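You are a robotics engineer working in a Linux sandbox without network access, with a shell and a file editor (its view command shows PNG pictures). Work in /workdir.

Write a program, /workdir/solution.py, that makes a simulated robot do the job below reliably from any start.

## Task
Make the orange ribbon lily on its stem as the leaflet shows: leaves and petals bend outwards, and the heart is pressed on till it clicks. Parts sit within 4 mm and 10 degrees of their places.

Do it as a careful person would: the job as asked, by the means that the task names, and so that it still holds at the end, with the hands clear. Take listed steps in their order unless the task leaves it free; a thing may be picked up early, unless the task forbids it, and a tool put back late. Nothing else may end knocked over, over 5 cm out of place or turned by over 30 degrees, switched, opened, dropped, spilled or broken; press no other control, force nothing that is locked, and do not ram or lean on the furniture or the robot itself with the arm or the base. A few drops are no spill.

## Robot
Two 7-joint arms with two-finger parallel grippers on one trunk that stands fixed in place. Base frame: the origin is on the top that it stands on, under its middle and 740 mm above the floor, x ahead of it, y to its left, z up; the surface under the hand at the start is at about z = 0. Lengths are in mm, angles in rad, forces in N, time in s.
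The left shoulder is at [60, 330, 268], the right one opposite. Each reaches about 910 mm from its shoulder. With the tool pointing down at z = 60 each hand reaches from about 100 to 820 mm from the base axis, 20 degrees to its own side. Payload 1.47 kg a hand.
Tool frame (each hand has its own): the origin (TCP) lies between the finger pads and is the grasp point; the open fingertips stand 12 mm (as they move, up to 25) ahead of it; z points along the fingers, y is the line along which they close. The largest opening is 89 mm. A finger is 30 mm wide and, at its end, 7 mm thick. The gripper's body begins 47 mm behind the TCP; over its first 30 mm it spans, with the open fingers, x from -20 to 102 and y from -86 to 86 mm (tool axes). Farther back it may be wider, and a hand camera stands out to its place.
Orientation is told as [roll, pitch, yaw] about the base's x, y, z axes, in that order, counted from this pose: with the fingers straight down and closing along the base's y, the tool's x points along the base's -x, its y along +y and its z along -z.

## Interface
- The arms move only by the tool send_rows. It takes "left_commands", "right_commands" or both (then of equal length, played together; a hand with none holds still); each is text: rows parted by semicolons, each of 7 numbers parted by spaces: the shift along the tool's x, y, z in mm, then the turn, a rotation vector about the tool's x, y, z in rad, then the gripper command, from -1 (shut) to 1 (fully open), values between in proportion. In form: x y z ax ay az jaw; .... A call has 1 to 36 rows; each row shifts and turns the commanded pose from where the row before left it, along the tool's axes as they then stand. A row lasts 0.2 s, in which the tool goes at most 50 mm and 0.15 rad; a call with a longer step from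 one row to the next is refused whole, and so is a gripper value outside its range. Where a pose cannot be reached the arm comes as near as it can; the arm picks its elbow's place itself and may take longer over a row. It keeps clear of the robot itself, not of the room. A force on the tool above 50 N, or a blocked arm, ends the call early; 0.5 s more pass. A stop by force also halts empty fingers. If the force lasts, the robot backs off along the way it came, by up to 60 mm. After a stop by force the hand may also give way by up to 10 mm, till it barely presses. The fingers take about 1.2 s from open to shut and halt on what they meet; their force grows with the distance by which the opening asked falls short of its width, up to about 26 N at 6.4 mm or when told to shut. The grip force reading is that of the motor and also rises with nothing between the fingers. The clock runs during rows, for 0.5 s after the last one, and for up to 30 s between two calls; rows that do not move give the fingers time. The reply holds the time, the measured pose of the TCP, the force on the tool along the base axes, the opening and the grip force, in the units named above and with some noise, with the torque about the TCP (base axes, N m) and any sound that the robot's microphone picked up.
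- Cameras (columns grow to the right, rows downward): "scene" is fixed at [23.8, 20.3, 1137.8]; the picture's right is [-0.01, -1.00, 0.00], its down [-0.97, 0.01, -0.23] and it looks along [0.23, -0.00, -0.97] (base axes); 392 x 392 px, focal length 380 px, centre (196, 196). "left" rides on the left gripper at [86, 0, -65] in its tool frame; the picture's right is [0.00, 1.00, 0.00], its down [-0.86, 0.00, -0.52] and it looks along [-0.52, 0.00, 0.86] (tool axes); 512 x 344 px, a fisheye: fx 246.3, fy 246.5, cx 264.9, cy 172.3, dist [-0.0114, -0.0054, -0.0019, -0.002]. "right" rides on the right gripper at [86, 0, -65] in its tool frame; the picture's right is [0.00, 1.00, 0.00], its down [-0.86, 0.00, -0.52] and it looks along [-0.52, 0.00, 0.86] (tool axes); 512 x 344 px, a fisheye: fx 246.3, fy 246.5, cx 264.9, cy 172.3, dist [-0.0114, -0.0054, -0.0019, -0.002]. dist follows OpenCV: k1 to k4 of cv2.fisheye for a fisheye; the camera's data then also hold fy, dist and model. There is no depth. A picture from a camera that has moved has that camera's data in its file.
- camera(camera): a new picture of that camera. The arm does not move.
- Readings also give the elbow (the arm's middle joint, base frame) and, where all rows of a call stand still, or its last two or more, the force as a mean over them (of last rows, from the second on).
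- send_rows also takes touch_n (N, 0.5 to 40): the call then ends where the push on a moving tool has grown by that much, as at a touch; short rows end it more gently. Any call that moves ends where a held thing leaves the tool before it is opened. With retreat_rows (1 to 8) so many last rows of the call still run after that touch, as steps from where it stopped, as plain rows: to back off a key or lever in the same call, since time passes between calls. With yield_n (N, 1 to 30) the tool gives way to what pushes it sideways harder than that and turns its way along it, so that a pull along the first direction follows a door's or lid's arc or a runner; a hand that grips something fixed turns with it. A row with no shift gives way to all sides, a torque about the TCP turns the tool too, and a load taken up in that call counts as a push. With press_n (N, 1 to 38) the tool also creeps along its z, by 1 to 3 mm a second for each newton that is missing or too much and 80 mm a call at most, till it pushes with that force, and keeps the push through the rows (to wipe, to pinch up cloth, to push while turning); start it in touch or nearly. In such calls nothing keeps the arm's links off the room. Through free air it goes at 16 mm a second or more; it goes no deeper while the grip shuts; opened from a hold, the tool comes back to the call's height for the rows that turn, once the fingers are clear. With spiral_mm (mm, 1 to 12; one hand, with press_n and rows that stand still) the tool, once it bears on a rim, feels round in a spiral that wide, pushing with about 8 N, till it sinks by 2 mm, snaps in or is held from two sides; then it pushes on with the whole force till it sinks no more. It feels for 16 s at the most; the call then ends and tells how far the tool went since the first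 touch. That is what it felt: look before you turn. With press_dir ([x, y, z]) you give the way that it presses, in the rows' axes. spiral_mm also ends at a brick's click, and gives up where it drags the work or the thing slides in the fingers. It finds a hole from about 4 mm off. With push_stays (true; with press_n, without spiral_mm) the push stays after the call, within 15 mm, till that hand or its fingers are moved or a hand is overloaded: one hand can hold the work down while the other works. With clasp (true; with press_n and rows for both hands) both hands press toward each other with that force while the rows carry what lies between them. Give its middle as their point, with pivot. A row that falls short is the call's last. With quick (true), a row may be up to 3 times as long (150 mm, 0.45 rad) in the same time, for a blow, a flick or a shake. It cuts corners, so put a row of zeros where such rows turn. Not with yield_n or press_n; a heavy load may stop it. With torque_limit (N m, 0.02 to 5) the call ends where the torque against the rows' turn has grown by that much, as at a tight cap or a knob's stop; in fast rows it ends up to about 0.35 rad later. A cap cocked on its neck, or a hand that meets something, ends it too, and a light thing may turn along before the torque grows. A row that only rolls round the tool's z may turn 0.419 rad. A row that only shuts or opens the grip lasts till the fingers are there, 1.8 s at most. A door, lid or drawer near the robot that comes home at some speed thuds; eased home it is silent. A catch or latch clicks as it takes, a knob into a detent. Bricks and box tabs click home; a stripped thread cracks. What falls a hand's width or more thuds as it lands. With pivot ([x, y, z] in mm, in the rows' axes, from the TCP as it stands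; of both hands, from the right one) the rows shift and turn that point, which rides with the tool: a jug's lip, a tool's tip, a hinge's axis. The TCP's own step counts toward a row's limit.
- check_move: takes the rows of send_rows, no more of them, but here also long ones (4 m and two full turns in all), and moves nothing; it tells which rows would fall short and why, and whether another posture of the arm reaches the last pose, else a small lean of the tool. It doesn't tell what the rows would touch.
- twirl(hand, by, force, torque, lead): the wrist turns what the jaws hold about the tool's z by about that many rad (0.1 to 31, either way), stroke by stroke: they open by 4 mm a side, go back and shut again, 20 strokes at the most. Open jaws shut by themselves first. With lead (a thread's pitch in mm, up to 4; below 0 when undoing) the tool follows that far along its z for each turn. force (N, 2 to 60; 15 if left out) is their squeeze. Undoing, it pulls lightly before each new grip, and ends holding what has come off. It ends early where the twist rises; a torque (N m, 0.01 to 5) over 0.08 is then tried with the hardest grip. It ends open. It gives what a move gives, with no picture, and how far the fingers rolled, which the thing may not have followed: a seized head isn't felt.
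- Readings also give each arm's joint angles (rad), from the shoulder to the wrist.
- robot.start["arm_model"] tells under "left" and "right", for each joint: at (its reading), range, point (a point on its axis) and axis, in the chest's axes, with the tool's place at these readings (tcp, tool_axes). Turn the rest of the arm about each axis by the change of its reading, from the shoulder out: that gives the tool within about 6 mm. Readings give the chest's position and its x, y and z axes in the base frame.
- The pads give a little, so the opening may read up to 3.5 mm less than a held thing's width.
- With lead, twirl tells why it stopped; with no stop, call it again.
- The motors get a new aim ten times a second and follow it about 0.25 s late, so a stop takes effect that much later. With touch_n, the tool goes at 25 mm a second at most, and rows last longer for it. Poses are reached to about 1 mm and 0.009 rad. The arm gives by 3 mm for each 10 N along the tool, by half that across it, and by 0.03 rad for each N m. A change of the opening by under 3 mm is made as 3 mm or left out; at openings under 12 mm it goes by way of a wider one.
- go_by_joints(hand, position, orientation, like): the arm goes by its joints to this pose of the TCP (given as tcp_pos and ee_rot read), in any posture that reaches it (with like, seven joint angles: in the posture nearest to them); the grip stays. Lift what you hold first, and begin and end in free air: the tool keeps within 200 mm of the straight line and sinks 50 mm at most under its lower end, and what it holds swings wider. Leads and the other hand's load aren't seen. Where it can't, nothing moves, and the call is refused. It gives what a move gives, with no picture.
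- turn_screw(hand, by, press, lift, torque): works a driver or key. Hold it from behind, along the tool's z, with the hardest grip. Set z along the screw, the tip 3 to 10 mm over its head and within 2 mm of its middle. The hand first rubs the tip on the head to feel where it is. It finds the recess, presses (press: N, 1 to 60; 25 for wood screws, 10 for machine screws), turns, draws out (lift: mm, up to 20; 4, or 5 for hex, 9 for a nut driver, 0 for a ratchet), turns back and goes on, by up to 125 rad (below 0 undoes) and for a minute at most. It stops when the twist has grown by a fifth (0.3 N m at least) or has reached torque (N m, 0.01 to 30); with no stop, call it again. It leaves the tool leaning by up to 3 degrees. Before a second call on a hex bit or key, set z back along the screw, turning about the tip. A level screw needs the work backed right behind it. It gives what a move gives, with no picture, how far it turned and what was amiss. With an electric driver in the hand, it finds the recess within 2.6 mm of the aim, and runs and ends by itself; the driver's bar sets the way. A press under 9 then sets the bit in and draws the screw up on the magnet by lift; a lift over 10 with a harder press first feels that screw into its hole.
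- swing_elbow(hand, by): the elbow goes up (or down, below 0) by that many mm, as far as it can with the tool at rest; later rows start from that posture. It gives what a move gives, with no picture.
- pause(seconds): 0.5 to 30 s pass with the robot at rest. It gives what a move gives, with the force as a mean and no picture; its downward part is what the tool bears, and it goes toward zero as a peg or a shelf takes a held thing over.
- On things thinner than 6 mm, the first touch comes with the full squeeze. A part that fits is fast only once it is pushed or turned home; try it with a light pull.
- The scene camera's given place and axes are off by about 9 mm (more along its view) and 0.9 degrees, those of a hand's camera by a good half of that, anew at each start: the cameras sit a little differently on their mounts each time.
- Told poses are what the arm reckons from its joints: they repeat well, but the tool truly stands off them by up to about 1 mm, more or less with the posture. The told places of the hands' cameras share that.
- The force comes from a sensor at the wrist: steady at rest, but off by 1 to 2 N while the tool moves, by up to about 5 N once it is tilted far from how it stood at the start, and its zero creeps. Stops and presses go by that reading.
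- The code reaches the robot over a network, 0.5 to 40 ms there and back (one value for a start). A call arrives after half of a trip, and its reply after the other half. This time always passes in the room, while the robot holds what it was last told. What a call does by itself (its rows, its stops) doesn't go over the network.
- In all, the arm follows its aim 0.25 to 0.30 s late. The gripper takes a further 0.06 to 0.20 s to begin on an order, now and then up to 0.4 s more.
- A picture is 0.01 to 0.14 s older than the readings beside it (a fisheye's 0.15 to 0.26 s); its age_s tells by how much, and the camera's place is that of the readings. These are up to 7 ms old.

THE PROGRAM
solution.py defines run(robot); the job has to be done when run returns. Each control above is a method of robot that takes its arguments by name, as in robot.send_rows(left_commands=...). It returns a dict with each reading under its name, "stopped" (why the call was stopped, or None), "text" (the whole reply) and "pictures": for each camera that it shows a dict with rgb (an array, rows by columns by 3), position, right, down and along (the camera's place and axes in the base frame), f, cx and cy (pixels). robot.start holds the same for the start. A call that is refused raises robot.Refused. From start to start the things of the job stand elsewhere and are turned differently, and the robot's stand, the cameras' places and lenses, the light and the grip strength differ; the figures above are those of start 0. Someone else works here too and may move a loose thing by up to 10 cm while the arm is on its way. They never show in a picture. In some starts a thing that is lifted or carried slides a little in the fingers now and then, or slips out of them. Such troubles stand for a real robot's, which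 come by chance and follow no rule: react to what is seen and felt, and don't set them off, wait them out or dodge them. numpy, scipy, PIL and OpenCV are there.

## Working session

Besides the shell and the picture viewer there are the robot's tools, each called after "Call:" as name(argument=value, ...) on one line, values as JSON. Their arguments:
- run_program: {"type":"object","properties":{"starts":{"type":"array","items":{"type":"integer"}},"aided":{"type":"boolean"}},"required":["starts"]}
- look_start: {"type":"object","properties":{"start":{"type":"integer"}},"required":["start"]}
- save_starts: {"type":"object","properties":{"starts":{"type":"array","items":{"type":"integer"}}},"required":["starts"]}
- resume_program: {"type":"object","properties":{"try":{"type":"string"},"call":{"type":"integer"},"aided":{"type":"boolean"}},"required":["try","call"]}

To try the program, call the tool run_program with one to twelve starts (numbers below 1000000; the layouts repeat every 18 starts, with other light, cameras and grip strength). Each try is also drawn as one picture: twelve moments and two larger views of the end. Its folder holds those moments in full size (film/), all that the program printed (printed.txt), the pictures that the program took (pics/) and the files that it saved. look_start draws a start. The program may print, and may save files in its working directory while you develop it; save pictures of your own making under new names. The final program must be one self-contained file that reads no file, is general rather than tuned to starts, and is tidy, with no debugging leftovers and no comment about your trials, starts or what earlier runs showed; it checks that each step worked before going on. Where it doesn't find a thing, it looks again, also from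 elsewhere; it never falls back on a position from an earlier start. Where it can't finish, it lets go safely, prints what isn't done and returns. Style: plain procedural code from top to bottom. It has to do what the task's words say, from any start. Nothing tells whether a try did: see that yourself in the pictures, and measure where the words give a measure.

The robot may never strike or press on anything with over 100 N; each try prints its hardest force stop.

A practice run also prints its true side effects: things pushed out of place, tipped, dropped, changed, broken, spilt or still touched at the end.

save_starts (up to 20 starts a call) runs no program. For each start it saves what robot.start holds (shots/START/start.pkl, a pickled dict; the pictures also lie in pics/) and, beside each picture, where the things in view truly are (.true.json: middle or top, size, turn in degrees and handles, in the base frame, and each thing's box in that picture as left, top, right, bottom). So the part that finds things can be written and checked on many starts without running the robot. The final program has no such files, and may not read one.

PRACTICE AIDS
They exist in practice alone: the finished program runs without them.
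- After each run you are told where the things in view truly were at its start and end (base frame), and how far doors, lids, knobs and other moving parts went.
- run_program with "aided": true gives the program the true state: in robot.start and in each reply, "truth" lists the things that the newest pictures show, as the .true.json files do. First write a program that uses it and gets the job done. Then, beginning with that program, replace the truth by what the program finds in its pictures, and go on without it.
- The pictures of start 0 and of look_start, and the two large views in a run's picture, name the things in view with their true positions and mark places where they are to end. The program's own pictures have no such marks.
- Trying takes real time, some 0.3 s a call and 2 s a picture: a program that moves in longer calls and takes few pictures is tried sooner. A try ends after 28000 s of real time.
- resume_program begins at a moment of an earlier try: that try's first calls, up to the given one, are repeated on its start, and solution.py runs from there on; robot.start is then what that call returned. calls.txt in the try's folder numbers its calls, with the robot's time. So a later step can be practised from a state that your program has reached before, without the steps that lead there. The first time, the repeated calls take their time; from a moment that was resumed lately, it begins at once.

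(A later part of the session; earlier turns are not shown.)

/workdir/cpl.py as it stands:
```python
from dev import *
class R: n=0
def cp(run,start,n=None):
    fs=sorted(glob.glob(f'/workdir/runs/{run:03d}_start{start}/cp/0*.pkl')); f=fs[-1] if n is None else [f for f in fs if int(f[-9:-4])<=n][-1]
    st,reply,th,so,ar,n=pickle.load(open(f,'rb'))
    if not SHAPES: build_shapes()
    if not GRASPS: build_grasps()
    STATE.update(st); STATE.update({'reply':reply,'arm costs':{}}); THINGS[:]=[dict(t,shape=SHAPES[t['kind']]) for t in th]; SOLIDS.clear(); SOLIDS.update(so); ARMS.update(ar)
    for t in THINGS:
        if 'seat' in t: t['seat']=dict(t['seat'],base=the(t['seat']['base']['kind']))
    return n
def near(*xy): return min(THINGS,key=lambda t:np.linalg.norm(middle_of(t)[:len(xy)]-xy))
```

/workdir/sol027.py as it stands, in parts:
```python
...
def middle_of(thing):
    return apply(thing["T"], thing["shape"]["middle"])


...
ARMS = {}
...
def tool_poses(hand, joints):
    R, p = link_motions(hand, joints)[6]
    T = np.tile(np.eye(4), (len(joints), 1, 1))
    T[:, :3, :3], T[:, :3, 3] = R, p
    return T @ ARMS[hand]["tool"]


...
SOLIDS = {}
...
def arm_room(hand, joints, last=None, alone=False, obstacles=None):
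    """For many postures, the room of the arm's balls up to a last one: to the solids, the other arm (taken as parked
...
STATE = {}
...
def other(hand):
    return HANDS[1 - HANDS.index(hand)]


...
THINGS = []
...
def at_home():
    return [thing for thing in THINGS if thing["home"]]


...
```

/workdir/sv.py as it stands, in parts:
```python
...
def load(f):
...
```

```bash
cd /workdir; cat src/j_plan.py
```

```text
# ---------------------------------------------------------------- grasps, and the room that they need

GRASPS, PINCHES = {}, {}


@functools.lru_cache
def gripper_points(opening):
    """Points all over a gripper: close together on the fingers, wider apart farther back."""
    points = []
    for k, (low, high) in enumerate(gripper_boxes(opening)):
        counts = np.ceil((high - low) / (7 if k < 4 else 22)).astype(int) + 1
        grid = np.stack(np.meshgrid(*map(np.linspace, low, high, counts)), -1).reshape(-1, 3)
        points.append(grid[np.sum((grid == low) | (grid == high), 1) > (k < 12) - (k < 2)])
    return np.vstack(points)


def gripper_distance(points, opening):
    """How far the nearest of each row of points, given in the tool frame, is from the gripper."""
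    x, y, z = np.moveaxis(points.astype(np.float32), -1, 0)
    nearest = np.full(x.shape[:-1], np.inf)
    for low, high in gripper_boxes(opening).astype(np.float32):
        beyond = [np.maximum(np.maximum(a - v, v - b), 0) for v, a, b in zip((x, y, z), low, high)]
        nearest = np.minimum(nearest, (beyond[0] ** 2 + beyond[1] ** 2 + beyond[2] ** 2).min(-1, initial=1e6))
    return np.sqrt(nearest)


def points_of(things, centre):
    """Points on these things round a centre, thinned out with the distance from it."""
    points = np.vstack([np.zeros((0, 3))] + [apply(thing["T"], thing["shape"]["points"])
                                             for thing in things if "points" in thing["shape"]])
    distance = np.linalg.norm(points - centre, axis=1)
    points, size = points[distance < 300], np.select([distance < 45, distance < 80], [2, 4], 9)[distance < 300]
    return points[np.unique(np.column_stack([np.round(points / size[:, None]), size]), axis=0, return_index=True)[1]]


def clearance(tools, openings, things, least=0.5):
    """For many tool poses, the room between the gripper and the solids or things; it is exact only above least."""
    room = np.zeros(len(tools))
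    if not len(tools):
        return room
    centre = tools[:, :3, 3].mean(0)
    span = np.linalg.norm(tools[:, :3, 3] - centre, axis=1).max()
    obstacles = points_of(things, centre)
    solids = [name for name in SOLIDS if name != "flower" and solid_distance(centre, [name]) < span + 320]
    for opening in np.unique(openings):
        chosen = np.flatnonzero(np.broadcast_to(openings, room.shape) == opening)
        for rows in np.array_split(chosen, len(chosen) // 150 + 1):
            points = gripper_points(opening) @ tools[rows, :3, :3].transpose(0, 2, 1) + tools[rows, None, :3, 3]
            room[rows] = points[..., 2].min(1)
            points, rows = points[room[rows] > least], rows[room[rows] > least]
            room[rows] = solid_distance(points, solids).min(1)
            rows = rows[room[rows] > least]
            local = (obstacles - tools[rows, None, :3, 3]) @ tools[rows, :3, :3]
            room[rows] = np.minimum(room[rows], gripper_distance(local, opening))
    return room


def rated(kind, tips):
    """Make grasps of these poses of the fingertips in a part's frame: centred on what lies between the pads, and
    the cheaper the more of the part the pads touch."""
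    if len(tips) > 100:
        return rated(kind, tips[:100]) + rated(kind, tips[100:])
    x, y, z = np.moveaxis((SHAPES[kind]["points"] - tips[:, None, :3, 3]) @ tips[:, :3, :3], -1, 0)
    margin = np.minimum(15 - np.abs(x), np.minimum(-z, z + 38))
    low, high = np.where(margin > 0, y, 40).min(1), np.where(margin > 0, y, -40).max(1)
    touch = np.min([np.sum(ramp(margin, 0, 4) * np.exp(-np.abs(y - edge[:, None])), 1) for edge in (low, high)], 0)
    width = np.maximum(high - low, 0)
    opening = np.maximum(2 * np.round(width / 2) + 7, 13)
    centre = np.column_stack([0 * width, (low + high) / 2, -fingertip(width)])
    local = np.stack([x, y, z], -1) - centre[:, None]
    free = touch > 0.25
    for size in np.unique(opening[free]):
        rows = free & (opening == size)
        free[rows] = gripper_distance(local[rows], size) > 2
    tools = lifted(tips, times(tips[:, :3, :3], centre))
    return [dict(tool=tools[k], width=width[k], opening=opening[k], cost=3 / touch[k] ** 0.8) for k in np.flatnonzero(free)]


def build_grasps():
    """The grasps with which parts can be put in: blades by their edges, rings by the rim, the heart by its bud.
    Where a blade is hemmed in, it can also be pinched by its faces."""
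    for kind in PARTS:
        if kind in BLADES:
            points, turns = [blade_point(kind, along, 1.0) * (1, 0, 1) for along in (0.43, 0.56, 0.68)], (0, 180)
        else:
            points, turns = ([8.2 * Z], range(0, 360, 30)) if kind in RINGS else ([BALL_MIDDLE * Z], (0, 180))
        spots = ((0, 0, 8), (0, 0, 3), (7, 0, 6), (-7, 0, 6), (11, 0, 3), (-11, 0, 3))
        if kind not in GRASPS:
            GRASPS[kind] = rated(kind, np.array([
                pose(point) @ spin(Z, angle) @ spin(Y, lean) @ pose(spot)
                for point, angle, lean, spot in itertools.product(points, turns, range(0, 360, 12), spots)]))
    for kind in BLADES:
        tips = []
        for along, across in itertools.product((0.2, 0.4, 0.6, 0.8), (-1.0, 1.0)):
            edge, rib, onward = blade_point(kind, np.array([along, along, along + 0.05]), np.array([across, 0, 0]))
            tips += [frame(edge, rib - edge, onward - rib) @ spin(Z, flip) @ spin(Y, lean) @ spin(X, tilt) @ pose(depth * Z)
                     for flip, lean, tilt, depth in itertools.product((0, 180), range(-90, 91, 30), (-15, 0, 15), (6, 10))]
        PINCHES[kind] = [dict(grasp, cost=grasp["cost"] + 5) for grasp in rated(kind, np.array(tips)) if grasp["width"] < 12]


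def makeshift_grasps(part):
    """Grasps from above across a lying blade or heart: on its foot, to pass it on, or anywhere else, to move it."""
    kind, T = part["kind"], part["T"]
    if kind in RINGS or T[2, 2] > 0.97:
        return []
    spine = [(pose(height * Z), Z) for height in (-5, -1, 3, 6)]
    for along in (0.3, 0.6, 0.9) * (kind in BLADES):
        here, onward = blade_point(kind, np.array([along, along + 0.05]), 0.0)
        spine.append((pose(here), onward - here))
    tips = []
    for place, way in spine:
        way = unit(T[:3, :3] @ way)
        for yaw, lean, tilt in itertools.product((0, 20, 160, 180, 200, 340), (-25, 0, 25), (-20, -10, 0, 10, 20)):
            tool = frame((T @ place)[:3, 3], -Z, way) @ spin(Z, yaw) @ spin(Y, lean) @ spin(X, tilt)
            reach = 12 * (place[2, 3] < 10) * (way @ tool[:3, 2])
            tips += [tool @ pose((reach + depth) * Z) for depth in (1, 2, 3, 4.5, 7)]
    return rated(kind, inverse(T) @ np.array(tips))


def column(grasps, name):
    return np.array([grasp[name] for grasp in grasps])


def cost_of(option):
    return option["cost"]


def lifted(poses, by):
    poses = poses.copy()
    poses[..., :3, 3] += by
    return poses


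def way_out(tools, distance=45):
    return lifted(tools, -distance * tools[..., :3, 2])


def cramp(room):
    """The cost of having little room."""
    return np.where(room > 0.7, 4 / (np.maximum(room, 0) + 0.5), np.inf)


def lean_cost(tools):
    return 1.5 * (1 + tools[..., 2, 2]) + 4 * np.maximum(0, tools[..., 2, 0])


def pose_key(hand, T):
    return hand, np.round(T[:3] * (4, 4, 4, 1 / 15)).astype(int).tobytes()


def arm_cost(hand, *tools):
    """The cost of the best postures for these tool poses."""
    total = 0
    for T in tools:
        key = pose_key(hand, T)
        if key not in STATE["arm costs"]:
            STATE["arm costs"][key] = min(good_postures(hand, T, alone=True)[1], default=np.inf)
        total += STATE["arm costs"][key]
        if total == np.inf:
            break
    return total


# ---------------------------------------------------------------- the places on the flower

def the(kind):
    return next(thing for thing in THINGS if thing["kind"] == kind)


def seats_for(kind):
    """The vacant places of a kind of part, as the leaflet shows them: on what each lies and where, how deep the part
    goes in, and from where it is best looked at before."""
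    if "leaf" in kind:
        angle, hover = (0, (10, 0, 29)) if kind == "long leaf" else (90, (14, 0, 27))
        distance, _, top = SOCKETS[angle]
        base, place, angles, depth = "pot", (distance, 0, top - SLOT_DEPTH), (angle, angle + 180), SLOT_DEPTH
    elif kind == "large ring":
        base, place, angles, depth, hover = "pot", SHOULDER * Z, range(0, 360, 60), PIN_TOP - SHOULDER, (0, 0, 45)
    elif kind == "small ring":
        base, place, angles, depth, hover = "pot", (SHOULDER + RING_HEIGHT) * Z, range(45, 360, 90), PIN_TOP - SHOULDER - RING_HEIGHT, (0, 0, 32)
    elif kind == "heart":
        base, place, angles, depth, hover = "small ring", (RING_HEIGHT + 2) * Z, range(0, 360, 15), 7.6, (0, 0, 32)
    else:
        base = "large ring" if kind == "wide petal" else "small ring"
        _, count, distance, _ = RINGS[base]
        place, angles, depth, hover = (distance, 0, RING_HEIGHT - SLOT_DEPTH), range(0, 360, 360 // count), SLOT_DEPTH, (4, 0, 24)
    feet = np.array([thing["T"][:3, 3] for thing in at_home()])
    # The heart is let go short of its seat, where the fingers still have room between the petals.
    seats, short = [], 5 if kind == "heart" else 0
    for angle in angles:
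        local = spin(Z, angle) @ pose(place)
        T = the(base)["T"] @ local
        if np.linalg.norm(feet - T[:3, 3], axis=1).min() > 5:
            seats.append(dict(base=the(base), local=local, depth=depth, hover=T[:3, :3] @ hover, short=short))
    return seats


def place_of(seat):
    return seat["base"]["T"] @ seat["local"]


def in_seat(part, seat):
    """Is a part, as last measured, in this seat?"""
    T = place_of(seat)
    return gap(part["T"], T)[0] < 3 and differ(part["kind"], part["T"][:3, :3], T[:3, :3]) < 9


# ---------------------------------------------------------------- choosing how to take a part and where to put it

def whims(part, count):
    """Random costs, so that a part is tried in another way after each failure."""
    return STATE["chance"].random(count) * 2 * min(part["failures"], 3)


def pickings(part, grasps, holder=None):
    """Those grasps for which there is room where the part is now, with the cost of that added, the cheapest first."""
    others = neighbours(middle_of(part), part) + ([gripper_of(holder)] if holder else [])
    tools, openings = part["T"] @ column(grasps, "tool"), column(grasps, "opening")
    cost = column(grasps, "cost") + whims(part, len(grasps))
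    cost += np.where(tools[:, 2, 2] < (0.6 if holder else -0.2), lean_cost(tools), np.inf)
    for poses, share in ((tools, 1), (way_out(tools), 0.2), (lifted(tools, 30 * Z), 0.2))[:2 if holder else 3]:
        rows = np.flatnonzero(np.isfinite(cost))
        cost[rows] += share * cramp(clearance(poses[rows], openings[rows], others))
    return [dict(grasps[k], cost=cost[k]) for k in np.argsort(cost) if cost[k] < np.inf]


def parted(kind, width):
    """The opening that lets go of a part; the heart leaves the fingers little room between the petals."""
    return np.maximum(width + (3.3 if kind == "heart" else 4.5), 12.5)


def placings(part, grasps, leeway=1):
    """The ways to bring a part to a seat with these grasps and let go there, with that cost added, the cheapest first.
    With more leeway the fingers may brush the petals where a part is let go short of its seat."""
    seats, options = seats_for(part["kind"]), []
    for seat in seats * bool(grasps):
        others = neighbours(place_of(seat)[:3, 3], part)
        tools = lifted(place_of(seat) @ column(grasps, "tool"), leeway * seat["short"] * Z)
        openings = 2 * np.round(parted(part["kind"], column(grasps, "width")) / 2 - 0.2)
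        cost = column(grasps, "cost") + whims(part, 1) + np.where(tools[:, 2, 2] < 0.1, lean_cost(tools), np.inf)
        cost[np.argsort(cost)[2400 // max(len(seats), 4):]] = np.inf
        for poses, share in ((tools, 2), (lifted(tools, seat["depth"] * Z), 1), (way_out(tools), 0.2),
                             (lifted(tools, seat["hover"]), 0.5), (lifted(tools, seat["hover"] + 50 * Z), 0.2)):
            rows = np.flatnonzero(np.isfinite(cost))
            cost[rows] += share * cramp(clearance(poses[rows], openings[rows], others) - 0.7)
        options += [dict(grasps[k], cost=cost[k], seat=seat) for k in np.flatnonzero(np.isfinite(cost))]
    return sorted(options, key=cost_of)


def handiest(options, hands, part=None):
    """The cheapest option once the arm's postures count too: at the option's seat, and at the part if it is given."""
    best = None
    for option in options[:400]:
        if best and option["cost"] + 1 > best["cost"]:
            break
        tools = [part["T"] @ option["tool"], way_out(part["T"] @ option["tool"])] if part else []
        if "seat" in option:
            tool = place_of(option["seat"]) @ option["tool"]
            tools += [tool, shifted(tool, option["seat"]["hover"] + 60 * Z)]
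        for hand in hands:
            cost = option["cost"] + arm_cost(hand, *tools) / 2
            if cost < (best["cost"] if best else np.inf):
                best = dict(option, cost=cost, hand=hand)
    return best


def room_between(first, seconds):
    """The room between a gripper at one grasp of a part, and the other gripper at each of these grasps."""
    points = apply(first["tool"], gripper_points(first["opening"]))
    tools, openings = column(seconds, "tool"), column(seconds, "opening")
    local = (points - tools[:, None, :3, 3]) @ tools[:, :3, :3]
    room = np.zeros(len(seconds))
    for opening in np.unique(openings):
        room[openings == opening] = gripper_distance(local[openings == opening], opening)
    return room


def plan_pick(part, hands):
    """How to take a loose part: so that it can go straight to its seat, be passed to the other hand, or at least be
    laid down where there is more room."""
    proper = pickings(part, GRASPS[part["kind"]])
    direct = handiest(placings(part, proper), hands, part)
    if direct and direct["cost"] < 12:
        return direct
    makeshift = makeshift_grasps(part) + PINCHES.get(part["kind"], [])
    firsts = sorted(proper[:60] + (pickings(part, makeshift)[:200] if makeshift else []), key=cost_of)
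    seconds = list({id(option["tool"]): option for option in placings(part, GRASPS[part["kind"]])[::-1]}.values())
    seconds = sorted(seconds, key=cost_of)[:120]
    plans = [direct] * bool(direct)
    for first in firsts * bool(seconds):
        limit = min(map(cost_of, plans), default=np.inf) - 1
        if first["cost"] + 3 + seconds[0]["cost"] < limit:
            onward = column(seconds, "cost") + 2 * cramp(room_between(first, seconds) - 0.7)
            option = dict(first, cost=first["cost"] + 3 + min(onward.min(), 25))
            plans += filter(None, [option["cost"] < limit and handiest([option], hands, part)])
    return min(plans, key=cost_of, default=None)


def grasp_now(hand):
    width = float(reading(hand, "opening"))
    return dict(tool=inverse(STATE[hand]["load"][1]), width=width, opening=max(2 * round(width / 2) + 7, 13), cost=0.0)


def placings_now(hand):
    """The ways to bring the held part to a seat as it sits in the fingers."""
    return placings(STATE[hand]["load"][0], [grasp_now(hand)], leeway=2.2)


def plan_meeting(hand):
    """A pose in free air in which the other hand can take the held part over, or else at least look at it."""
    part, grip = STATE[hand]["load"]
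    grasps = GRASPS[part["kind"]]
    costs = 2 * cramp(room_between(grasp_now(hand), grasps) - 0.7)
    free = [dict(grasp, cost=grasp["cost"] + cost) for grasp, cost in zip(grasps, costs) if cost < np.inf]
    second = handiest(placings(part, free), [other(hand)])
    relative = {hand: pose(), other(hand): grip @ second["tool"]} if second else {hand: pose()}
    spots = np.array(list(itertools.product((200, 280, 360, 440), range(-240, 241, 60), (150, 220, 300, 380))))
    spots = spots[solid_distance(spots) > 125]
    turns = np.array([pose(R=R) for R in Rotation.random(1500, random_state=0).as_matrix()])
    cost = sum(lean_cost(turns @ T) + 2 * side(which) * (turns @ T)[:, 1, 2] * (1 + ((turns @ T)[:, 1, 2] * side(which) > 0))
               + 3 * np.maximum(0, (turns @ T)[:, 2, 2] + 0.3) + np.maximum(0, -(turns @ T)[:, 0, 2]) for which, T in relative.items())
    cost = cost[:, None] + spots[:, 2] / 150 + np.abs(spots[:, 1]) / 150 + whims(part, len(spots))
    options = []
    for k, j in zip(*np.unravel_index(np.argsort(cost, None)[:400], cost.shape)):
        tools = {which: pose(spots[j]) @ turns[k] @ T for which, T in relative.items()}
        if len(options) > 2 and cost[k, j] + 2 > min(option[0] for option in options):
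            break
        total = cost[k, j] + sum(arm_cost(which, T, way_out(T)) / 2 for which, T in tools.items())
        if total < np.inf and clearance(np.array([*tools.values()]), 89, neighbours(spots[j], part), 30).min() > 30:
            options.append((total, tools[hand]))
    return [T for _, T in sorted(options, key=lambda option: option[0])]
```

```bash
cd /workdir; cat src/i_find.py
```

```text
# ---------------------------------------------------------------- finding things

THINGS = []
FREE = (20, 20, 20, 10, 10, 10)
FLAT = (0.03, 0.03, 10, 10, 10, 2)


def agreement(views, masks, points, within=520):
    """For each point, the share of the views that show it in which it lies on their mask."""
    hits, shown = np.zeros(points.shape[:-1]), np.zeros(points.shape[:-1])
    for view, mask in zip(views, masks):
        index = pixel_index(view, points)
        clear = view["open"][index] & (np.linalg.norm(points - view["camera"][:3, 3], axis=-1) < within)
        hits += clear * mask[index]
        shown += clear
    return hits / np.maximum(shown, 2)


def level_grid(height, step):
    return np.dstack(np.broadcast_arrays(np.arange(-40, 900, step)[:, None], np.arange(-900, 900, step), float(height)))


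def best_views(views, point, count):
    """The nearest views that show the point freely."""
    around = point + 12 * np.vstack([np.eye(3), -np.eye(3)])
    showing = [view for view in views if view["open"][pixel_index(view, around)].all()]
    return sorted(showing, key=lambda view: np.linalg.norm(view["camera"][:3, 3] - point))[:count]


def channels(view):
    return cv2.GaussianBlur(view["rgb"], (0, 0), 1).transpose(2, 0, 1)


def merit_of(thing):
    return thing["merit"]


def best_fit(candidates, views, reaches, give, standing=()):
    """Fit each candidate, and return the one whose edges are found best."""
    for thing in candidates:
        seen = fit([thing], [dict(view) for view in views], reaches, [give], standing)
        found, sought = seen.sum((0, 1))
        thing.update(support=support(seen), sought=sought, merit=1.5 * found - 0.5 * sought)
    return max(candidates, key=merit_of)


def find_pot(views):
    """The pot, found by its soil and its rim, and turned so that its sockets and the parts on it lie on their paints."""
    grid = level_grid(42, 4)
    soil = agreement(views, [(g > r - 4) & (b < 0.8 * g) & (g < 150) for r, g, b in map(channels, views)], grid)
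    clay = agreement(views, [view["paint"][..., CLAY] > 0.5 for view in views], grid)
    radius = 4 * np.hypot(*np.mgrid[-16:17, -16:17])
    disc, rim = radius < 54, abs(radius - 59.5) < 2.5
    filled = cv2.filter2D(soil, -1, disc / disc.sum()) + cv2.filter2D(clay - soil, -1, rim / rim.sum())
    centre = grid.reshape(-1, 3)[filled.argmax()]
    views = best_views(views, centre + 20 * Z, 6)
    if len(views) < 2:
        return None
    pot = best_fit([thing_at("pot", pose(centre * (1, 1, 0)))], views, (8, 5, 3), (0.03, 0.03, 0.03, 10, 10, 2))
    sockets = np.array([(x, y, 0) for x in (-2.5, 0, 2.5) for y in (-5, 0, 5)])
    groups = [(np.vstack([sockets + p for p in ((20, 0, 52), (-20, 0, 52), (0, 8, 84), (0, -8, 84))]), GREEN)]
    seated = [dict(thing, T=inverse(the("pot")["T"]) @ thing["T"]) for thing in at_home() if thing["kind"] != "pot"]
    groups += [(sample_points(thing), thing["shape"]["colour"]) for thing in seated]
    turned = np.array([pot["T"] @ spin(Z, yaw) for yaw in range(360)])
    score = sum(agreement(views, [view["paint"][..., paint] for view in views], np.array([apply(T, points) for T in turned])).mean(1)
                for points, paint in groups)
    yaw = np.argmax(score + 0.15 * turned[:, :3, 0] @ the("pot")["T"][:3, 0] if seated else score)
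    seated = [dict(thing, T=turned[yaw] @ thing["T"]) for thing in seated]
    pot = best_fit([thing_at("pot", turned[yaw] @ spin(Z, more)) for more in (-8, 0, 8)], views, (3, 2, 2, 1.5), FLAT, seated)
    return pot if pot["support"] > 0.4 else None


def find_racks(views):
    step = 3
    grid = level_grid(RACK_HEIGHT, step)
    masks = [(np.abs(r - b) < 0.17 * g) & (g > 70) & (g < 190) for r, g, b in map(channels, views)]
    wood = agreement(views, [wooden(view) for view in views], grid)
    grey = agreement(views, masks, grid) - 2 * wood
    offsets = np.dstack(np.meshgrid(*[np.arange(-195, 196, step)] * 2, 0, indexing="ij")).reshape(131, 131, 3)
    scores, yaws = [], np.arange(-45, 45, 3)
    for yaw in yaws:
        beyond = (np.abs(apply(spin(Z, -yaw), offsets)[..., :2]) - RACK_HALF).max(2)
        top, border = beyond < 0, (beyond > 8) & (beyond < 25)
        scores.append(cv2.filter2D(grey, -1, top / top.sum()) + cv2.filter2D(wood, -1, border / border.sum()))
    scores, racks = np.array(scores), []
    while len(racks) < 2 and scores.max() > 1.1:
        k, row, column = np.unravel_index(scores.argmax(), scores.shape)
        centre = grid[row, column] * (1, 1, 0)
        scores[:, np.linalg.norm(grid - centre, axis=2) < 220] = 0
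        near = best_views(views, centre, 7)
        T = best_fit([thing_at("wide rack", pose(centre) @ spin(Z, yaws[k]))], near, (8, 5, 3, 2), FLAT)["T"]
        kinds = [kind for kind in RACK_SLOTS if not racks or kind != racks[0]["kind"]]
        candidates = [thing_at(kind, T @ spin(Z, yaw)) for kind in kinds for yaw in (0, 180)]
        racks.append(best_fit(candidates, near, (2, 1.5), FLAT))
    return racks


def wooden(view):
    r, g, b = channels(view)
    return (r > 120) & (b < 0.8 * r) & (b > 0.45 * r) & (g > 0.76 * r) & (g < 0.94 * r)


def find_furniture(views, spots):
    """Mark as solids the leaflet, which is the plane with the most spots on it, and the wall right behind it."""
    grid = level_grid(0, 10)
    wood = agreement(views, [wooden(view) for view in views], grid, 700) > 0.5
    back = grid[wood.sum(1) > 15][-1, 0, 0] + 5
    spots = spots[box_distance(spots, (300, -500, 25), (back, 500, 330)) < 0]
    trios = spots[np.random.default_rng(0).integers(len(spots), size=(200, 3))]
    normals = unit(np.cross(trios[:, 1] - trios[:, 0], trios[:, 2] - trios[:, 0]))
    on = (np.abs(np.sum((spots - trios[:, :1]) * normals[:, None], 2)) < 3) & normals.any(1)[:, None]
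    printed = spots[on[on.sum(1).argmax()]]
    normal = np.linalg.svd(printed - printed.mean(0), full_matrices=False)[2][2]
    board = frame(printed.mean(0), normal * np.sign(normal[2]), Z)
    printed = apply(inverse(board), printed)
    across = np.arange(-400, 401, 2)
    foot = apply(board, across[:, None] * Y + X * (12 - board[2, 3]) / board[2, 0])
    runs = ndimage.label(agreement(views, [~wooden(view) for view in views], foot, 700) > 0.8)[0]
    width = np.r_[across[(runs == runs[len(runs) // 2]) & (runs > 0)], np.percentile(printed[:, 1], (1, 99))]
    top = np.percentile(printed[:, 0], 99) + 35
    SOLIDS["leaflet"] = board, (-300, width.min() - 3, -250), (top, width.max() + 3, 3), 0
    SOLIDS["wall"] = pose(), (min(back, apply(board, top * X)[0] + 40), -2000, -100), (2000, 2000, 2000), 0


def find_clutter(spots):
    """Mark as solids the heaps of spots above the top that belong to nothing known."""
    spots = spots[(spots[:, 2] > 18) & (spots[:, 2] < 300) & (spots[:, 0] > -40)]
    spots = spots[solid_distance(spots, [*FIXED, "wall", "leaflet"]) > 30]
    spots = spots[cKDTree([middle_of(thing)[:2] for thing in THINGS]).query(spots[:, :2])[0] > 100]
    spots = spots[cKDTree(spots).query_ball_point(spots, 40, return_length=True) > 3]
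    while len(spots):
        heap = np.linalg.norm((spots - spots[0])[:, :2], axis=1) < 120
        SOLIDS[f"clutter {len(spots)}"] = pose(), spots[heap].min(0) * (1, 1, 0) - 55, spots[heap].max(0) + (55, 55, 35), 0
        spots = spots[~heap]


def telling_pixels(view, things):
    """The pixels that neither the gripper nor one of these known things accounts for."""
    triangles = [apply(thing["T"], thing["shape"]["V"])[thing["shape"]["F"]] for thing in things]
    for k, thing in enumerate(things):
        if thing["kind"] in RACK_SLOTS:
            normal = thing["shape"]["normal"] @ thing["T"][:3, :3].T
            facing = np.sum(normal * (view["camera"][:3, 3] - triangles[k][:, 0]), 1) > 0
            triangles[k] = split(triangles[k][facing & (np.abs(normal[:, 2]) < 0.5)], 5)
    return view["open"] & ~silhouette(view, np.concatenate([np.zeros((0, 3, 3)), *triangles]), 1)


def split(triangles, rounds):
    """Cut long triangles in two again and again, so that they follow the fisheye's bent lines."""
    for _ in range(rounds):
        longest = np.linalg.norm(triangles - np.roll(triangles, -1, 1), axis=2).argmax(1)
        a, b, c = (triangles[np.arange(len(triangles)), (longest + k) % 3] for k in range(3))
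        triangles = np.concatenate([np.stack([a, (a + b) / 2, c], 1), np.stack([(a + b) / 2, b, c], 1)])
    return triangles


def painted_cells(views, masks, low, high, size=3):
    """The middles of the cells of space within a box that lie on the masks of at least two views."""
    cells = [np.zeros(0, int)]
    for view, mask in zip(views, masks):
        ways = rays(view, np.argwhere(mask)[:, ::-1]).astype(np.float32)
        eye = view["camera"][:3, 3]
        depths = np.arange(max(60, box_distance(eye, low, high)), 520, size, dtype=np.float32)
        points = (eye + ways * depths[:, None, None]).reshape(-1, 3)
        inside = np.round(points[np.all((points > low) & (points < high), 1)] / size).astype(int) + 500
        cells.append(np.unique(np.ravel_multi_index(inside.T, (1000,) * 3)))
    cells, counts = np.unique(np.concatenate(cells), return_counts=True)
    return (np.column_stack(np.unravel_index(cells[counts > 1], (1000,) * 3)) - 500.0) * size


def coverage(shape, views, maps, centres, turns):
    """For many poses of a mesh, the area in pixels that has its paint in the pictures, less the area that hasn't."""
    spots = shape["patches"]
    points = centres[:, None] + (spots["points"] - spots["points"].mean(0)) @ turns.transpose(0, 2, 1)
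    normals = spots["normal"] @ turns.transpose(0, 2, 1)
    total = 0
    for view, image in zip(views, maps):
        sight = centres.mean(0) - view["camera"][:3, 3]
        area = (np.abs(normals @ unit(sight)) + 0.2 * np.linalg.norm(spots["normal"], axis=1)) * (view["focal"][0] / np.linalg.norm(sight)) ** 2
        total = total + np.sum(area * image[(*pixel_index(view, points), spots["paint"])], 1)
    return total


def guesses(kind, views, centre, maps, stray):
    """Distinct poses of a part that cover its paint in the pictures well, with their coverage. Its middle is sought at a
    point, or as far round it as it may stray."""
    shape, generator = SHAPES[kind], np.random.default_rng(0)
    turns = Rotation.random((1500 if kind in BLADES else 300) * (1 + stray), random_state=0).as_matrix()
    centres = centre + generator.normal(0, stray / 2, (len(turns), 3))
    score = np.concatenate([coverage(shape, views, maps[0], centres[k::1 + stray], turns[k::1 + stray])[:, None]
                            for k in range(1 + stray)], 1).ravel()
    chosen = []
    for k in np.argsort(-score)[:200 + 20 * stray]:
        if len(chosen) < 14 + stray and all(differ(kind, turns[k], turns[j]) > 30 for j in chosen):
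            chosen.append(k)
    turns, centres, rows = turns[chosen], centres[chosen], np.arange(len(chosen))
    for level, spread in ((0, 5), (0, 4), (0, 3), (1, 2), (1, 1.5), (1, 1), (1, 0.7)):
        nudges = generator.normal(0, spread, (len(chosen), 30, 6)) * (np.arange(30) > 0)[:, None]
        centres = centres[:, None] + nudges[..., :3]
        turns = turn(0.035 * nudges[..., 3:].reshape(-1, 3)).reshape(-1, 30, 3, 3) @ turns[:, None]
        score = coverage(shape, views, maps[level], centres.reshape(-1, 3), turns.reshape(-1, 3, 3)).reshape(-1, 30)
        best = score.argmax(1)
        centres, turns, score = centres[rows, best], turns[rows, best], score[rows, best]
    chosen = []
    for k in np.argsort(-score):
        if len(chosen) < 4 + stray / 5 and all(differ(kind, turns[k], turns[j]) > 25 for j in chosen):
            chosen.append(k)
    pivot = shape["patches"]["points"].mean(0)
    return [(score[k], thing_at(kind, pose(centres[k], turns[k]) @ pose(-pivot))) for k in chosen]


def differ(kind, A, B):
    """The angle in degrees between two turns of a part; for round parts only their axes count."""
    cosine = (np.trace(A.T @ B) - 1) / 2 if kind in BLADES else A[:, 2] @ B[:, 2]
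    return np.degrees(np.arccos(np.clip(cosine, -1, 1)))


def mark_solids():
    """Enter the racks and the room of the flower among the solids."""
    for thing in THINGS:
        if thing["kind"] in RACK_SLOTS:
            half = np.array([*RACK_HALF, RACK_HEIGHT])
            SOLIDS[thing["kind"]] = shifted(thing["T"], -thing["T"][2, 3] * Z), -half, half, 0
        if thing["kind"] == "pot":
            SOLIDS["flower"] = thing["T"], (0, 0, 0), (0, 0, 200), 70


def whole_flower():
    """The pot and the parts on it as one thing."""
    pot = the("pot")["T"]
    pieces = [placed(inverse(pot) @ thing["T"], [thing["shape"][name] for name in ("V", "F", "paint")])
              for thing in at_home()]
    return dict(kind="flower", shape=mesh(pieces), T=pot)


def neighbours(point, *but, things=THINGS):
    return [thing for thing in things if np.linalg.norm(middle_of(thing) - point) < 260
            and not any(thing is skipped for skipped in but)]


def best_ring(ring, views, standing):
    """A ring looks much the same both ways up and at any turn, so try them all."""
    kind, flip = ring["kind"], pose(RING_HEIGHT * Z) @ spin(X, 180)
    level = pose(middle_of(ring) - RING_HEIGHT / 2 * Z)
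    rings = [thing_at(kind, T @ way) for T in (ring["T"], level) for way in (pose(), flip)]
    best_fit(rings, views, (4, 3, 2), FREE, standing)
    rings = [thing_at(kind, ring["T"] @ spin(Z, 90 / RINGS[kind][1] * k)) for ring in rings for k in range(4)]
    return best_fit(rings, views[:4], (2.5, 2, 1.5), FREE, standing)


def end_to_end(blade):
    """A blade turned so that its tip and its root change places."""
    root, tip = blade_point(blade["kind"], np.array([0.0, 0.95]), 0.0)
    chord = frame((root + tip) / 2, tip - root, Y)
    return thing_at(blade["kind"], blade["T"] @ chord @ spin(Y, 180) @ inverse(chord))


def identify(views, centre, kinds, standing, stray=0):
    """The part of one of these kinds that best explains what the pictures show near a point."""
    maps = [[], []]
    for view in views:
        image = (2 * view["paint"][..., :3] ** (1, 1, 2) - 1) * telling_pixels(view, standing)[..., None]
        scale = view["focal"][0] / np.linalg.norm(centre - view["camera"][:3, 3])
        for level, blur in zip(maps, (2.5, 0.8)):
            level.append(cv2.GaussianBlur(image + 0.4 * (blur > 1), (0, 0), blur * scale))
    ranked = sorted((guess for kind in kinds for guess in guesses(kind, views, centre, maps, stray)), key=lambda g: -g[0])
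    candidates = [thing for score, thing in ranked[:6 + stray] if score > min(0.6 * ranked[0][0], ranked[0][0] - 150)]
    best = best_fit(candidates, views, (5, 3, 2, 2), FREE, standing)
    if best["kind"] in RINGS:
        best = best_ring(best, views, standing)
    if best["kind"] in BLADES:
        best = best_fit([best, end_to_end(best)], views, (4, 3, 2), FREE, standing)
    return best_fit([best], views, (2, 1.5), FREE, standing)


def find_parts(views, wanted, known, low, high):
    """Those parts on the list that the views show within a box, besides the known things. The likeliest doubtful ones
    make up for those that are not shown clearly."""
    found, doubtful, wanted = [], [], list(wanted)
    telling = [telling_pixels(view, known) for view in views]
    for paint in (RED, GREEN):
        if not any(SHAPES[kind]["colour"] == paint for kind in wanted):
            continue
        painted = [cv2.dilate(view["paint"][..., paint], np.ones((2, 2))) > 0.45 for view in views]
        sure = [(view["paint"][..., paint] > 0.55) & tells for view, tells in zip(views, telling)]
        points = painted_cells(views, sure, low, high)
        points = points[(points[:, 2] < 70) | (solid_distance(points, ["flower"]) < 40)]
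        points = points[agreement(views, painted, points) > 0.6]
        points = points[solid_distance(points, [name for name in SOLIDS if name not in ("table", "unknown", "flower", *RACK_SLOTS)]) > np.clip(points[:, 2] / 2, 3, 20)]
        for _ in range(len(wanted) + 12):
            kinds = [kind for kind in dict.fromkeys(wanted) if SHAPES[kind]["colour"] == paint]
            fresh = [mask & tells for mask, tells in zip(painted, telling)]
            score = agreement(views, fresh, points) - 1.5 * (1 - agreement(views, painted, points))
            points, score = points[score > 0.1], score[score > 0.1]
            if not kinds or len(points) < 6:
                break
            links = cKDTree(points).sparse_distance_matrix(cKDTree(points), 6.5, output_type="coo_matrix")
            peak = np.bincount(links.row, score[links.col] ** 3).argmax()
            groups = connected_components(links, directed=False)[1]
            heap = (groups == groups[peak]) & (np.linalg.norm(points - points[peak], axis=1) < 50)
            centre = np.average(points[heap], 0, score[heap] ** 4)
            near = best_views(views, centre, 8)
            part = len(near) > 1 and identify(near, centre, kinds, neighbours(centre, things=known + found))
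            if DEBUG: note('   heap', paint, heap.sum(), score[peak].round(2), centre, part and (part['kind'], round(part['support'], 2), round(part['merit']), middle_of(part)))
            if DEBUG and part: note('      fresh heap', agreement(views, fresh, sample_points(part)).mean().round(2))
            part = part and agreement(views, fresh, sample_points(part)).mean() > 0.15 and part
            if part and part["support"] > 0.6:
                found.append(part)
                wanted.remove(part["kind"])
                telling = [tells & telling_pixels(view, [part]) for view, tells in zip(views, telling)]
                heap &= np.linalg.norm(points - points[peak], axis=1) < 5
            elif part and part["support"] > 0.42 and part["merit"] > 70:
                doubtful.append(part)
            points = points[~heap]
    for part in sorted(doubtful, key=merit_of, reverse=True):
        if part["kind"] in wanted and all(np.linalg.norm(middle_of(part) - middle_of(thing)) > 25 for thing in known + found):
            found.append(part)
            wanted.remove(part["kind"])
    return found


def in_slot(part):
    """Does the part stand in a rack?"""
    return part["T"][2, 2] > 0.97 and part["T"][2, 3] < 8 and solid_distance(part["T"][:3, 3], racks_known()) < -1


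def racks_known():
    return [name for name in SOLIDS if name in RACK_SLOTS]


def grounded(part):
    """A part's pose set down on what it rests on, and by how much it was seen too high."""
    T = part["T"]
    if part["kind"] == "heart":
        T = frame(T[:3, 3], T[:3, 2], Z if T[2, 2] < 0.9 else X)
    points = apply(T, part["shape"]["V"])
    over_rack = solid_distance(points * (1, 1, 0), racks_known()) < -2
    above = T[2, 3] - 4 if in_slot(part) else np.min(points[:, 2] - RACK_HEIGHT * over_rack) - 0.3 * (part["kind"] in BLADES)
    above = above if abs(above) < 3 else 0.0
    return shifted(T, -above * Z), above


def missing(things):
    kinds = list(PARTS)
    for thing in things:
        if thing["kind"] in kinds:
            kinds.remove(thing["kind"])
    return kinds


def at_home():
    return [thing for thing in THINGS if thing["home"]]


def enter_parts(views, kinds, low, high, failures=0):
    """Find parts of these kinds within a box, and enter them among the things."""
    for part in find_parts(views, kinds, THINGS, np.maximum(low, (0, -800, 0)), np.minimum(high, (800, 800, 230))):
        THINGS.append(dict(part, T=grounded(part)[0], failures=failures))
```

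```bash
cd /workdir; cat src/a_math.py; cat > q1.py <<'E'
from cpl import *
for n in (790,1105,1366,1725,2254):
    cp(27,34,n)
    print(n,[(t['kind'][:7],float('%.0e'%np.abs(t['T'][:3,:3].T@t['T'][:3,:3]-np.eye(3)).max())) for t in at_home()][:8])
cp(27,34,1105)
for t in THINGS: print(t['kind'],t['home'],middle_of(t))
print(list(SOLIDS))
sw=pickle.load(open('runs/027_start34/swings.pkl','rb'))
for k,s in enumerate(sw):
    if s[3] is not None and np.abs(s[3]-s[2]).max()>0.4: print(k,s)
E
OMP_NUM_THREADS=1 python q1.py
```

```text
import functools
import itertools

import cv2
import numpy as np
from scipy import ndimage
from scipy.interpolate import CubicSpline
from scipy.sparse.csgraph import connected_components
from scipy.spatial import cKDTree
from scipy.spatial.transform import Rotation

HANDS = ("left", "right")
X, Y, Z = np.eye(3)
DOWN = np.diag([-1.0, 1.0, -1.0])


# ---------------------------------------------------------------- poses (4 x 4 matrices, mm and rad)

def unit(v):
    return v / (np.linalg.norm(v, axis=-1, keepdims=True) + 1e-12)


def turn(vector):
    return Rotation.from_rotvec(vector).as_matrix()


def turn_vector(R):
    return Rotation.from_matrix(R).as_rotvec()


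def pose(p=(0, 0, 0), R=np.eye(3)):
    T = np.eye(4)
    T[:3, :3], T[:3, 3] = R, p
    return T


def spin(axis, degrees):
    return pose(R=turn(axis * np.radians(degrees)))


def inverse(T):
    return np.linalg.inv(T)


def apply(T, points):
    return np.asarray(points) @ T[:3, :3].T + T[:3, 3]


def shifted(T, by):
    return pose(T[:3, 3] + by, T[:3, :3])


def frame(p, z, x):
    """The pose at p whose z axis is z and whose x axis lies as near to x as it can."""
    z = unit(np.asarray(z, float))
    y = unit(np.cross(z, x))
    return pose(p, np.column_stack([np.cross(y, z), y, z]))


def gap(A, B):
    """Distance in mm and angle in degrees between two poses."""
    angle = np.linalg.norm(turn_vector(A[:3, :3].T @ B[:3, :3]))
    return np.linalg.norm(A[:3, 3] - B[:3, 3]), np.degrees(angle)


def angle_about(axis, a, b):
    """The turn about the axis that takes the direction a to the direction b."""
    flat = np.sum(a * b, -1) - np.sum(a * axis, -1) * np.sum(b * axis, -1)
    return np.arctan2(np.sum(np.cross(a, b) * axis, -1), flat)


def times(R, v):
    return (R @ v[..., None])[..., 0]
790 [('pot', 1e-15), ('short l', 6e-16), ('long le', 9e-16), ('short l', 2e-15), ('long le', 1e-15), ('large r', 1e-15), ('small r', 1e-15)]
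1105 [('pot', 2e-15), ('short l', 2e-15), ('long le', 2e-15), ('short l', 3e-15), ('long le', 9e-16), ('wide pe', 1e-15), ('wide pe', 2e-15), ('wide pe', 3e-15)]
1366 [('pot', 8e-16), ('short l', 9e-16), ('long le', 1e-15), ('short l', 2e-15), ('long le', 2e-15), ('wide pe', 1e-15), ('wide pe', 8e-16), ('wide pe', 2e-15)]
1725 [('pot', 4e-16), ('short l', 7e-16), ('long le', 9e-16), ('short l', 2e-15), ('long le', 2e-15), ('wide pe', 9e-16), ('wide pe', 9e-16), ('wide pe', 2e-15)]
2254 [('pot', 4e-15), ('short l', 4e-15), ('long le', 4e-15), ('short l', 4e-15), ('long le', 4e-15), ('wide pe', 4e-15), ('wide pe', 4e-15), ('wide pe', 3e-15)]
pot True [329.85  62.2   84.76]
short leaf True [358.6   64.54  96.08]
long leaf True [333.77  10.21  79.77]
short leaf True [301.48  60.34  95.85]
long leaf True [326.59 114.05  79.27]
mixed rack False [ 306.03 -199.98    6.94]
wide rack False [307.02 340.58   7.17]
upright petal False [ 92.09 -62.6    3.34]
wide petal True [289.18  81.88 162.68]
wide petal False [299.55 340.62  28.29]
wide petal True [333.37  17.78 163.03]
wide petal True [366.38  88.2  163.04]
wide petal True [370.7   43.4  163.07]
wide petal False [529.75 392.46   2.41]
heart False [ 169.17 -146.32   20.19]
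upright petal False [193.15   3.32   3.06]
upright petal False [ 271.88 -229.19   37.29]
upright petal False [ 271.85 -171.17   37.29]
large ring True [329.9   62.94 141.27]
small ring True [329.91  62.54 154.12]
['table', 'stand', 'pole', 'camera', 'left flange', 'left foot', 'right flange', 'right foot', 'leaflet', 'wall', 'flower', 'mixed rack', 'wide rack', 'clutter 23', 'clutter 11', 'clutter 4']
199 ('left', array([ 0.84, -0.01,  0.88,  2.92,  1.96, -1.17,  1.84]), array([ 1.32, -0.04,  0.54,  2.93,  1.96, -1.16,  1.94]), array([ 0.84, -0.01,  0.88,  2.92,  1.96, -1.17,  1.84]), array([ 0.76, -0.69, -1.  ,  1.82, -0.57,  1.71, -2.65]))
481 ('left', array([ 0.81, -0.84, -0.86,  2.8 , -0.65,  1.14, -2.63]), array([ 0.97, -0.44, -0.13,  2.27, -0.1 ,  1.25,  1.03]), array([ 0.92, -0.65, -0.54,  2.51, -0.28,  1.18, -0.69]), array([ 0.76, -0.68, -1.  ,  1.81, -0.56,  1.71, -2.66]))
517 ('left', array([ 0.77, -0.82, -0.01,  2.78,  2.37,  0.43,  2.56]), array([ 0.84, -0.69,  0.04,  2.64,  1.64,  0.68,  1.64]), array([ 0.81, -0.74,  0.06,  2.66,  1.74,  0.51,  2.23]), array([ 0.76, -0.68, -1.01,  1.81, -0.57,  1.72, -2.65]))
603 ('right', array([-0.44, -0.17, -0.02,  2.78, -0.01,  0.53,  0.66]), array([-0.09, -0.12, -0.04,  2.72, -1.17, -0.2 , -0.51]), array([-0.35, -0.07,  0.06,  2.6 , -0.33,  0.6 ,  0.28]), array([-2.35,  0.72,  2.14,  1.82, -0.6 ,  1.72, -2.62]))
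```

```bash
cd /workdir; cat > q1.py <<'E'
from cpl import *
cp(27,34,473)
STATE['left']['opening']=89
sw=pickle.load(open('runs/027_start34/swings.pkl','rb'))
for k in range(186,208):
    h,a,b,c,o=sw[k]
    STATE['reply'][other(h)+'_joint angles']=o
    r,own=arm_room(h,np.linspace(a,b,9))
    print(k,h,a,b,'REF' if c is None else '',r.min().round(),own.min().round(),tool_poses(h,b[None])[0,:3,3].round(),tool_poses(h,b[None])[0,:3,2])
print(ARMS['left']['range'])
E
OMP_NUM_THREADS=1 python q1.py; sed -n 560,580p runs/027_start34/calls.txt; grep -h "blocked" runs/02[3-7]*/log.txt | cut -c1-140 | head -20
```

```text
186 left [-0.43  0.14  0.31  2.4   0.97  1.33 -0.65] [-0.19  0.07  0.12  2.4   1.08  1.09 -0.57]  33.0 196.0 [463. 195. 145.] [ 0.02 -0.79 -0.61]
187 left [-0.39  0.07  0.33  2.4   1.07  1.08 -0.56] [ 0.62 -0.32 -0.15  2.55  1.78  0.21 -0.4 ]  33.0 165.0 [495. 133. 252.] [ 0.61 -0.57 -0.55]
188 left [ 0.62 -0.32 -0.15  2.55  1.8   0.21 -0.42] [ 1.43 -0.71 -0.43  2.7   2.47 -0.67 -0.24]  85.0 77.0 [284. 156. 198.] [ 0.36 -0.36 -0.86]
189 left [ 1.41 -0.71 -0.42  2.7   2.48 -0.66 -0.24] [ 0.48  0.14  1.11  2.92  1.93 -1.29  1.93] REF 30.0 36.0 [293. 215. 191.] [ 0.86  0.28 -0.44]
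190 left [ 1.41 -0.71 -0.42  2.7   2.48 -0.66 -0.24] [ 0.95 -0.28  0.34  2.81  2.2  -0.98  0.85]  60.0 43.0 [302. 245. 200.] [ 0.68  0.3  -0.67]
191 left [ 0.94 -0.27  0.34  2.81  2.19 -0.97  0.85] [ 0.48  0.14  1.11  2.92  1.93 -1.29  1.93] REF 30.0 37.0 [293. 215. 191.] [ 0.86  0.28 -0.44]
192 left [ 0.94 -0.27  0.34  2.81  2.19 -0.97  0.85] [ 0.71 -0.07  0.72  2.86  2.06 -1.13  1.39]  37.0 36.0 [302. 244. 202.] [ 0.78  0.38 -0.5 ]
193 left [ 0.7  -0.06  0.73  2.87  2.05 -1.13  1.4 ] [ 0.48  0.14  1.11  2.92  1.93 -1.29  1.93] REF 30.0 37.0 [293. 215. 191.] [ 0.86  0.28 -0.44]
194 left [ 0.7  -0.06  0.73  2.87  2.05 -1.13  1.4 ] [ 0.6   0.04  0.92  2.89  1.99 -1.21  1.66]  31.0 37.0 [299. 232. 198.] [ 0.82  0.35 -0.45]
195 left [ 0.73  0.04  0.77  2.89  1.99 -1.21  1.66] [ 0.48  0.14  1.11  2.92  1.93 -1.29  1.93] REF 30.0 37.0 [293. 215. 191.] [ 0.86  0.28 -0.44]
196 left [ 0.73  0.04  0.77  2.89  1.99 -1.21  1.66] [ 0.39  0.18  1.08  2.9   1.78 -1.1   1.71] REF 31.0 40.0 [307. 190. 140.] [ 0.77  0.19 -0.61]
197 left [ 0.73  0.04  0.77  2.89  1.99 -1.21  1.66] [ 0.68  0.18  1.17  2.92  1.81 -1.2   1.68] REF 22.0 40.0 [249. 129. 161.] [ 0.84 -0.06 -0.54]
198 left [ 0.73  0.04  0.77  2.89  1.99 -1.21  1.66] [ 1.11 -0.01  0.62  2.91  1.97 -1.18  1.84]  22.0 40.0 [276. 180. 201.] [ 0.88  0.12 -0.45]
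199 left [ 0.84 -0.01  0.88  2.92  1.96 -1.17  1.84] [ 1.32 -0.04  0.54  2.93  1.96 -1.16  1.94]  24.0 43.0 [257. 153. 203.] [ 0.89 -0.02 -0.45]
200 left [ 0.84 -0.01  0.88  2.92  1.96 -1.17  1.84] [ 1.22 -0.02  0.7   2.89  1.95 -0.97  1.86]  23.0 42.0 [226. 115. 156.] [ 0.78 -0.13 -0.62]
201 left [ 0.94  0.    0.98  2.89  1.94 -0.98  1.88] [ 1.32 -0.05  0.65  2.84  2.08 -0.95  2.02]  15.0 51.0 [203. 111. 156.] [ 0.74 -0.13 -0.66]
202 left [ 1.33 -0.04  0.64  2.84  2.06 -0.95  2.03] [ 1.22 -0.02  0.7   2.89  1.95 -0.97  1.86]  15.0 51.0 [226. 115. 156.] [ 0.78 -0.13 -0.62]
203 left [ 1.29 -0.02  0.62  2.89  1.95 -0.96  1.86] [ 0.84 -0.01  0.88  2.92  1.96 -1.17  1.84] REF 22.0 42.0 [278. 179. 200.] [ 0.88  0.12 -0.45]
204 left [ 1.29 -0.02  0.62  2.89  1.95 -0.96  1.86] [ 1.12 -0.01  0.64  2.91  1.74 -0.91  1.66]  22.0 53.0 [259. 100. 151.] [ 0.77 -0.16 -0.62]
205 left [ 1.21  0.    0.55  2.91  1.73 -0.92  1.67] [ 1.04 -0.02  0.65  2.92  1.67 -0.88  1.58]  22.0 57.0 [275. 101. 149.] [ 0.76 -0.16 -0.63]
206 left [ 1.17  0.    0.51  2.91  1.66 -0.9   1.59] [-0.26 -0.88  0.72  2.64  2.05 -0.42  0.02]  22.0 61.0 [421. 329. 411.] [ 0.92  0.33 -0.22]
207 left [-0.23 -0.86  0.71  2.65  2.   -0.43  0.07] [-1.31 -0.09  1.43  2.23  0.74  0.65 -1.31]  23.0 118.0 [574. 213. 216.] [ 0.33 -0.37 -0.87]
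[[-3.05  3.05]
 [-2.02  2.06]
 [-3.05  3.05]
 [-0.05  3.16]
 [-3.05  3.05]
 [-1.66  3.11]
 [-3.05  3.05]]
560 1029.5 s send_rows
561 1029.5 s camera
562 1031.7 s go_by_joints
563 1033.6 s go_by_joints
564 1035.4 s go_by_joints
565 1036.6 s send_rows
566 1036.6 s camera
567 1041.0 s go_by_joints
568 1042.5 s go_by_joints
569 1043.6 s go_by_joints
570 1047.3 s go_by_joints
571 1048.1 s go_by_joints
572 1049.5 s go_by_joints
573 1050.7 s go_by_joints
574 1051.9 s send_rows
575 1052.0 s camera
576 1055.1 s go_by_joints
577 1058.1 s go_by_joints
578 1059.0 s go_by_joints
579 1061.5 s go_by_joints
580 1063.8 s go_by_joints
 1791  3879    STOPPED send_rows stopped in row 5 (left hand): the arm was blocked (forearm on something outside); the commanded pose is now
 1792  3881    STOPPED send_rows stopped in row 2 (left hand): the arm was blocked (forearm on something outside); the commanded pose is now
 1902  4328    STOPPED send_rows stopped in row 4 (left hand): the arm was blocked (forearm on something outside); the commanded pose is now
 2060  5309    STOPPED go_by_joints stopped (left hand): the arm was blocked (arm near the robot's body); the commanded pose is now the meas
  571   966    STOPPED go_by_joints stopped (left hand): the arm was blocked (arm near the robot's body); the commanded pose is now the meas
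```

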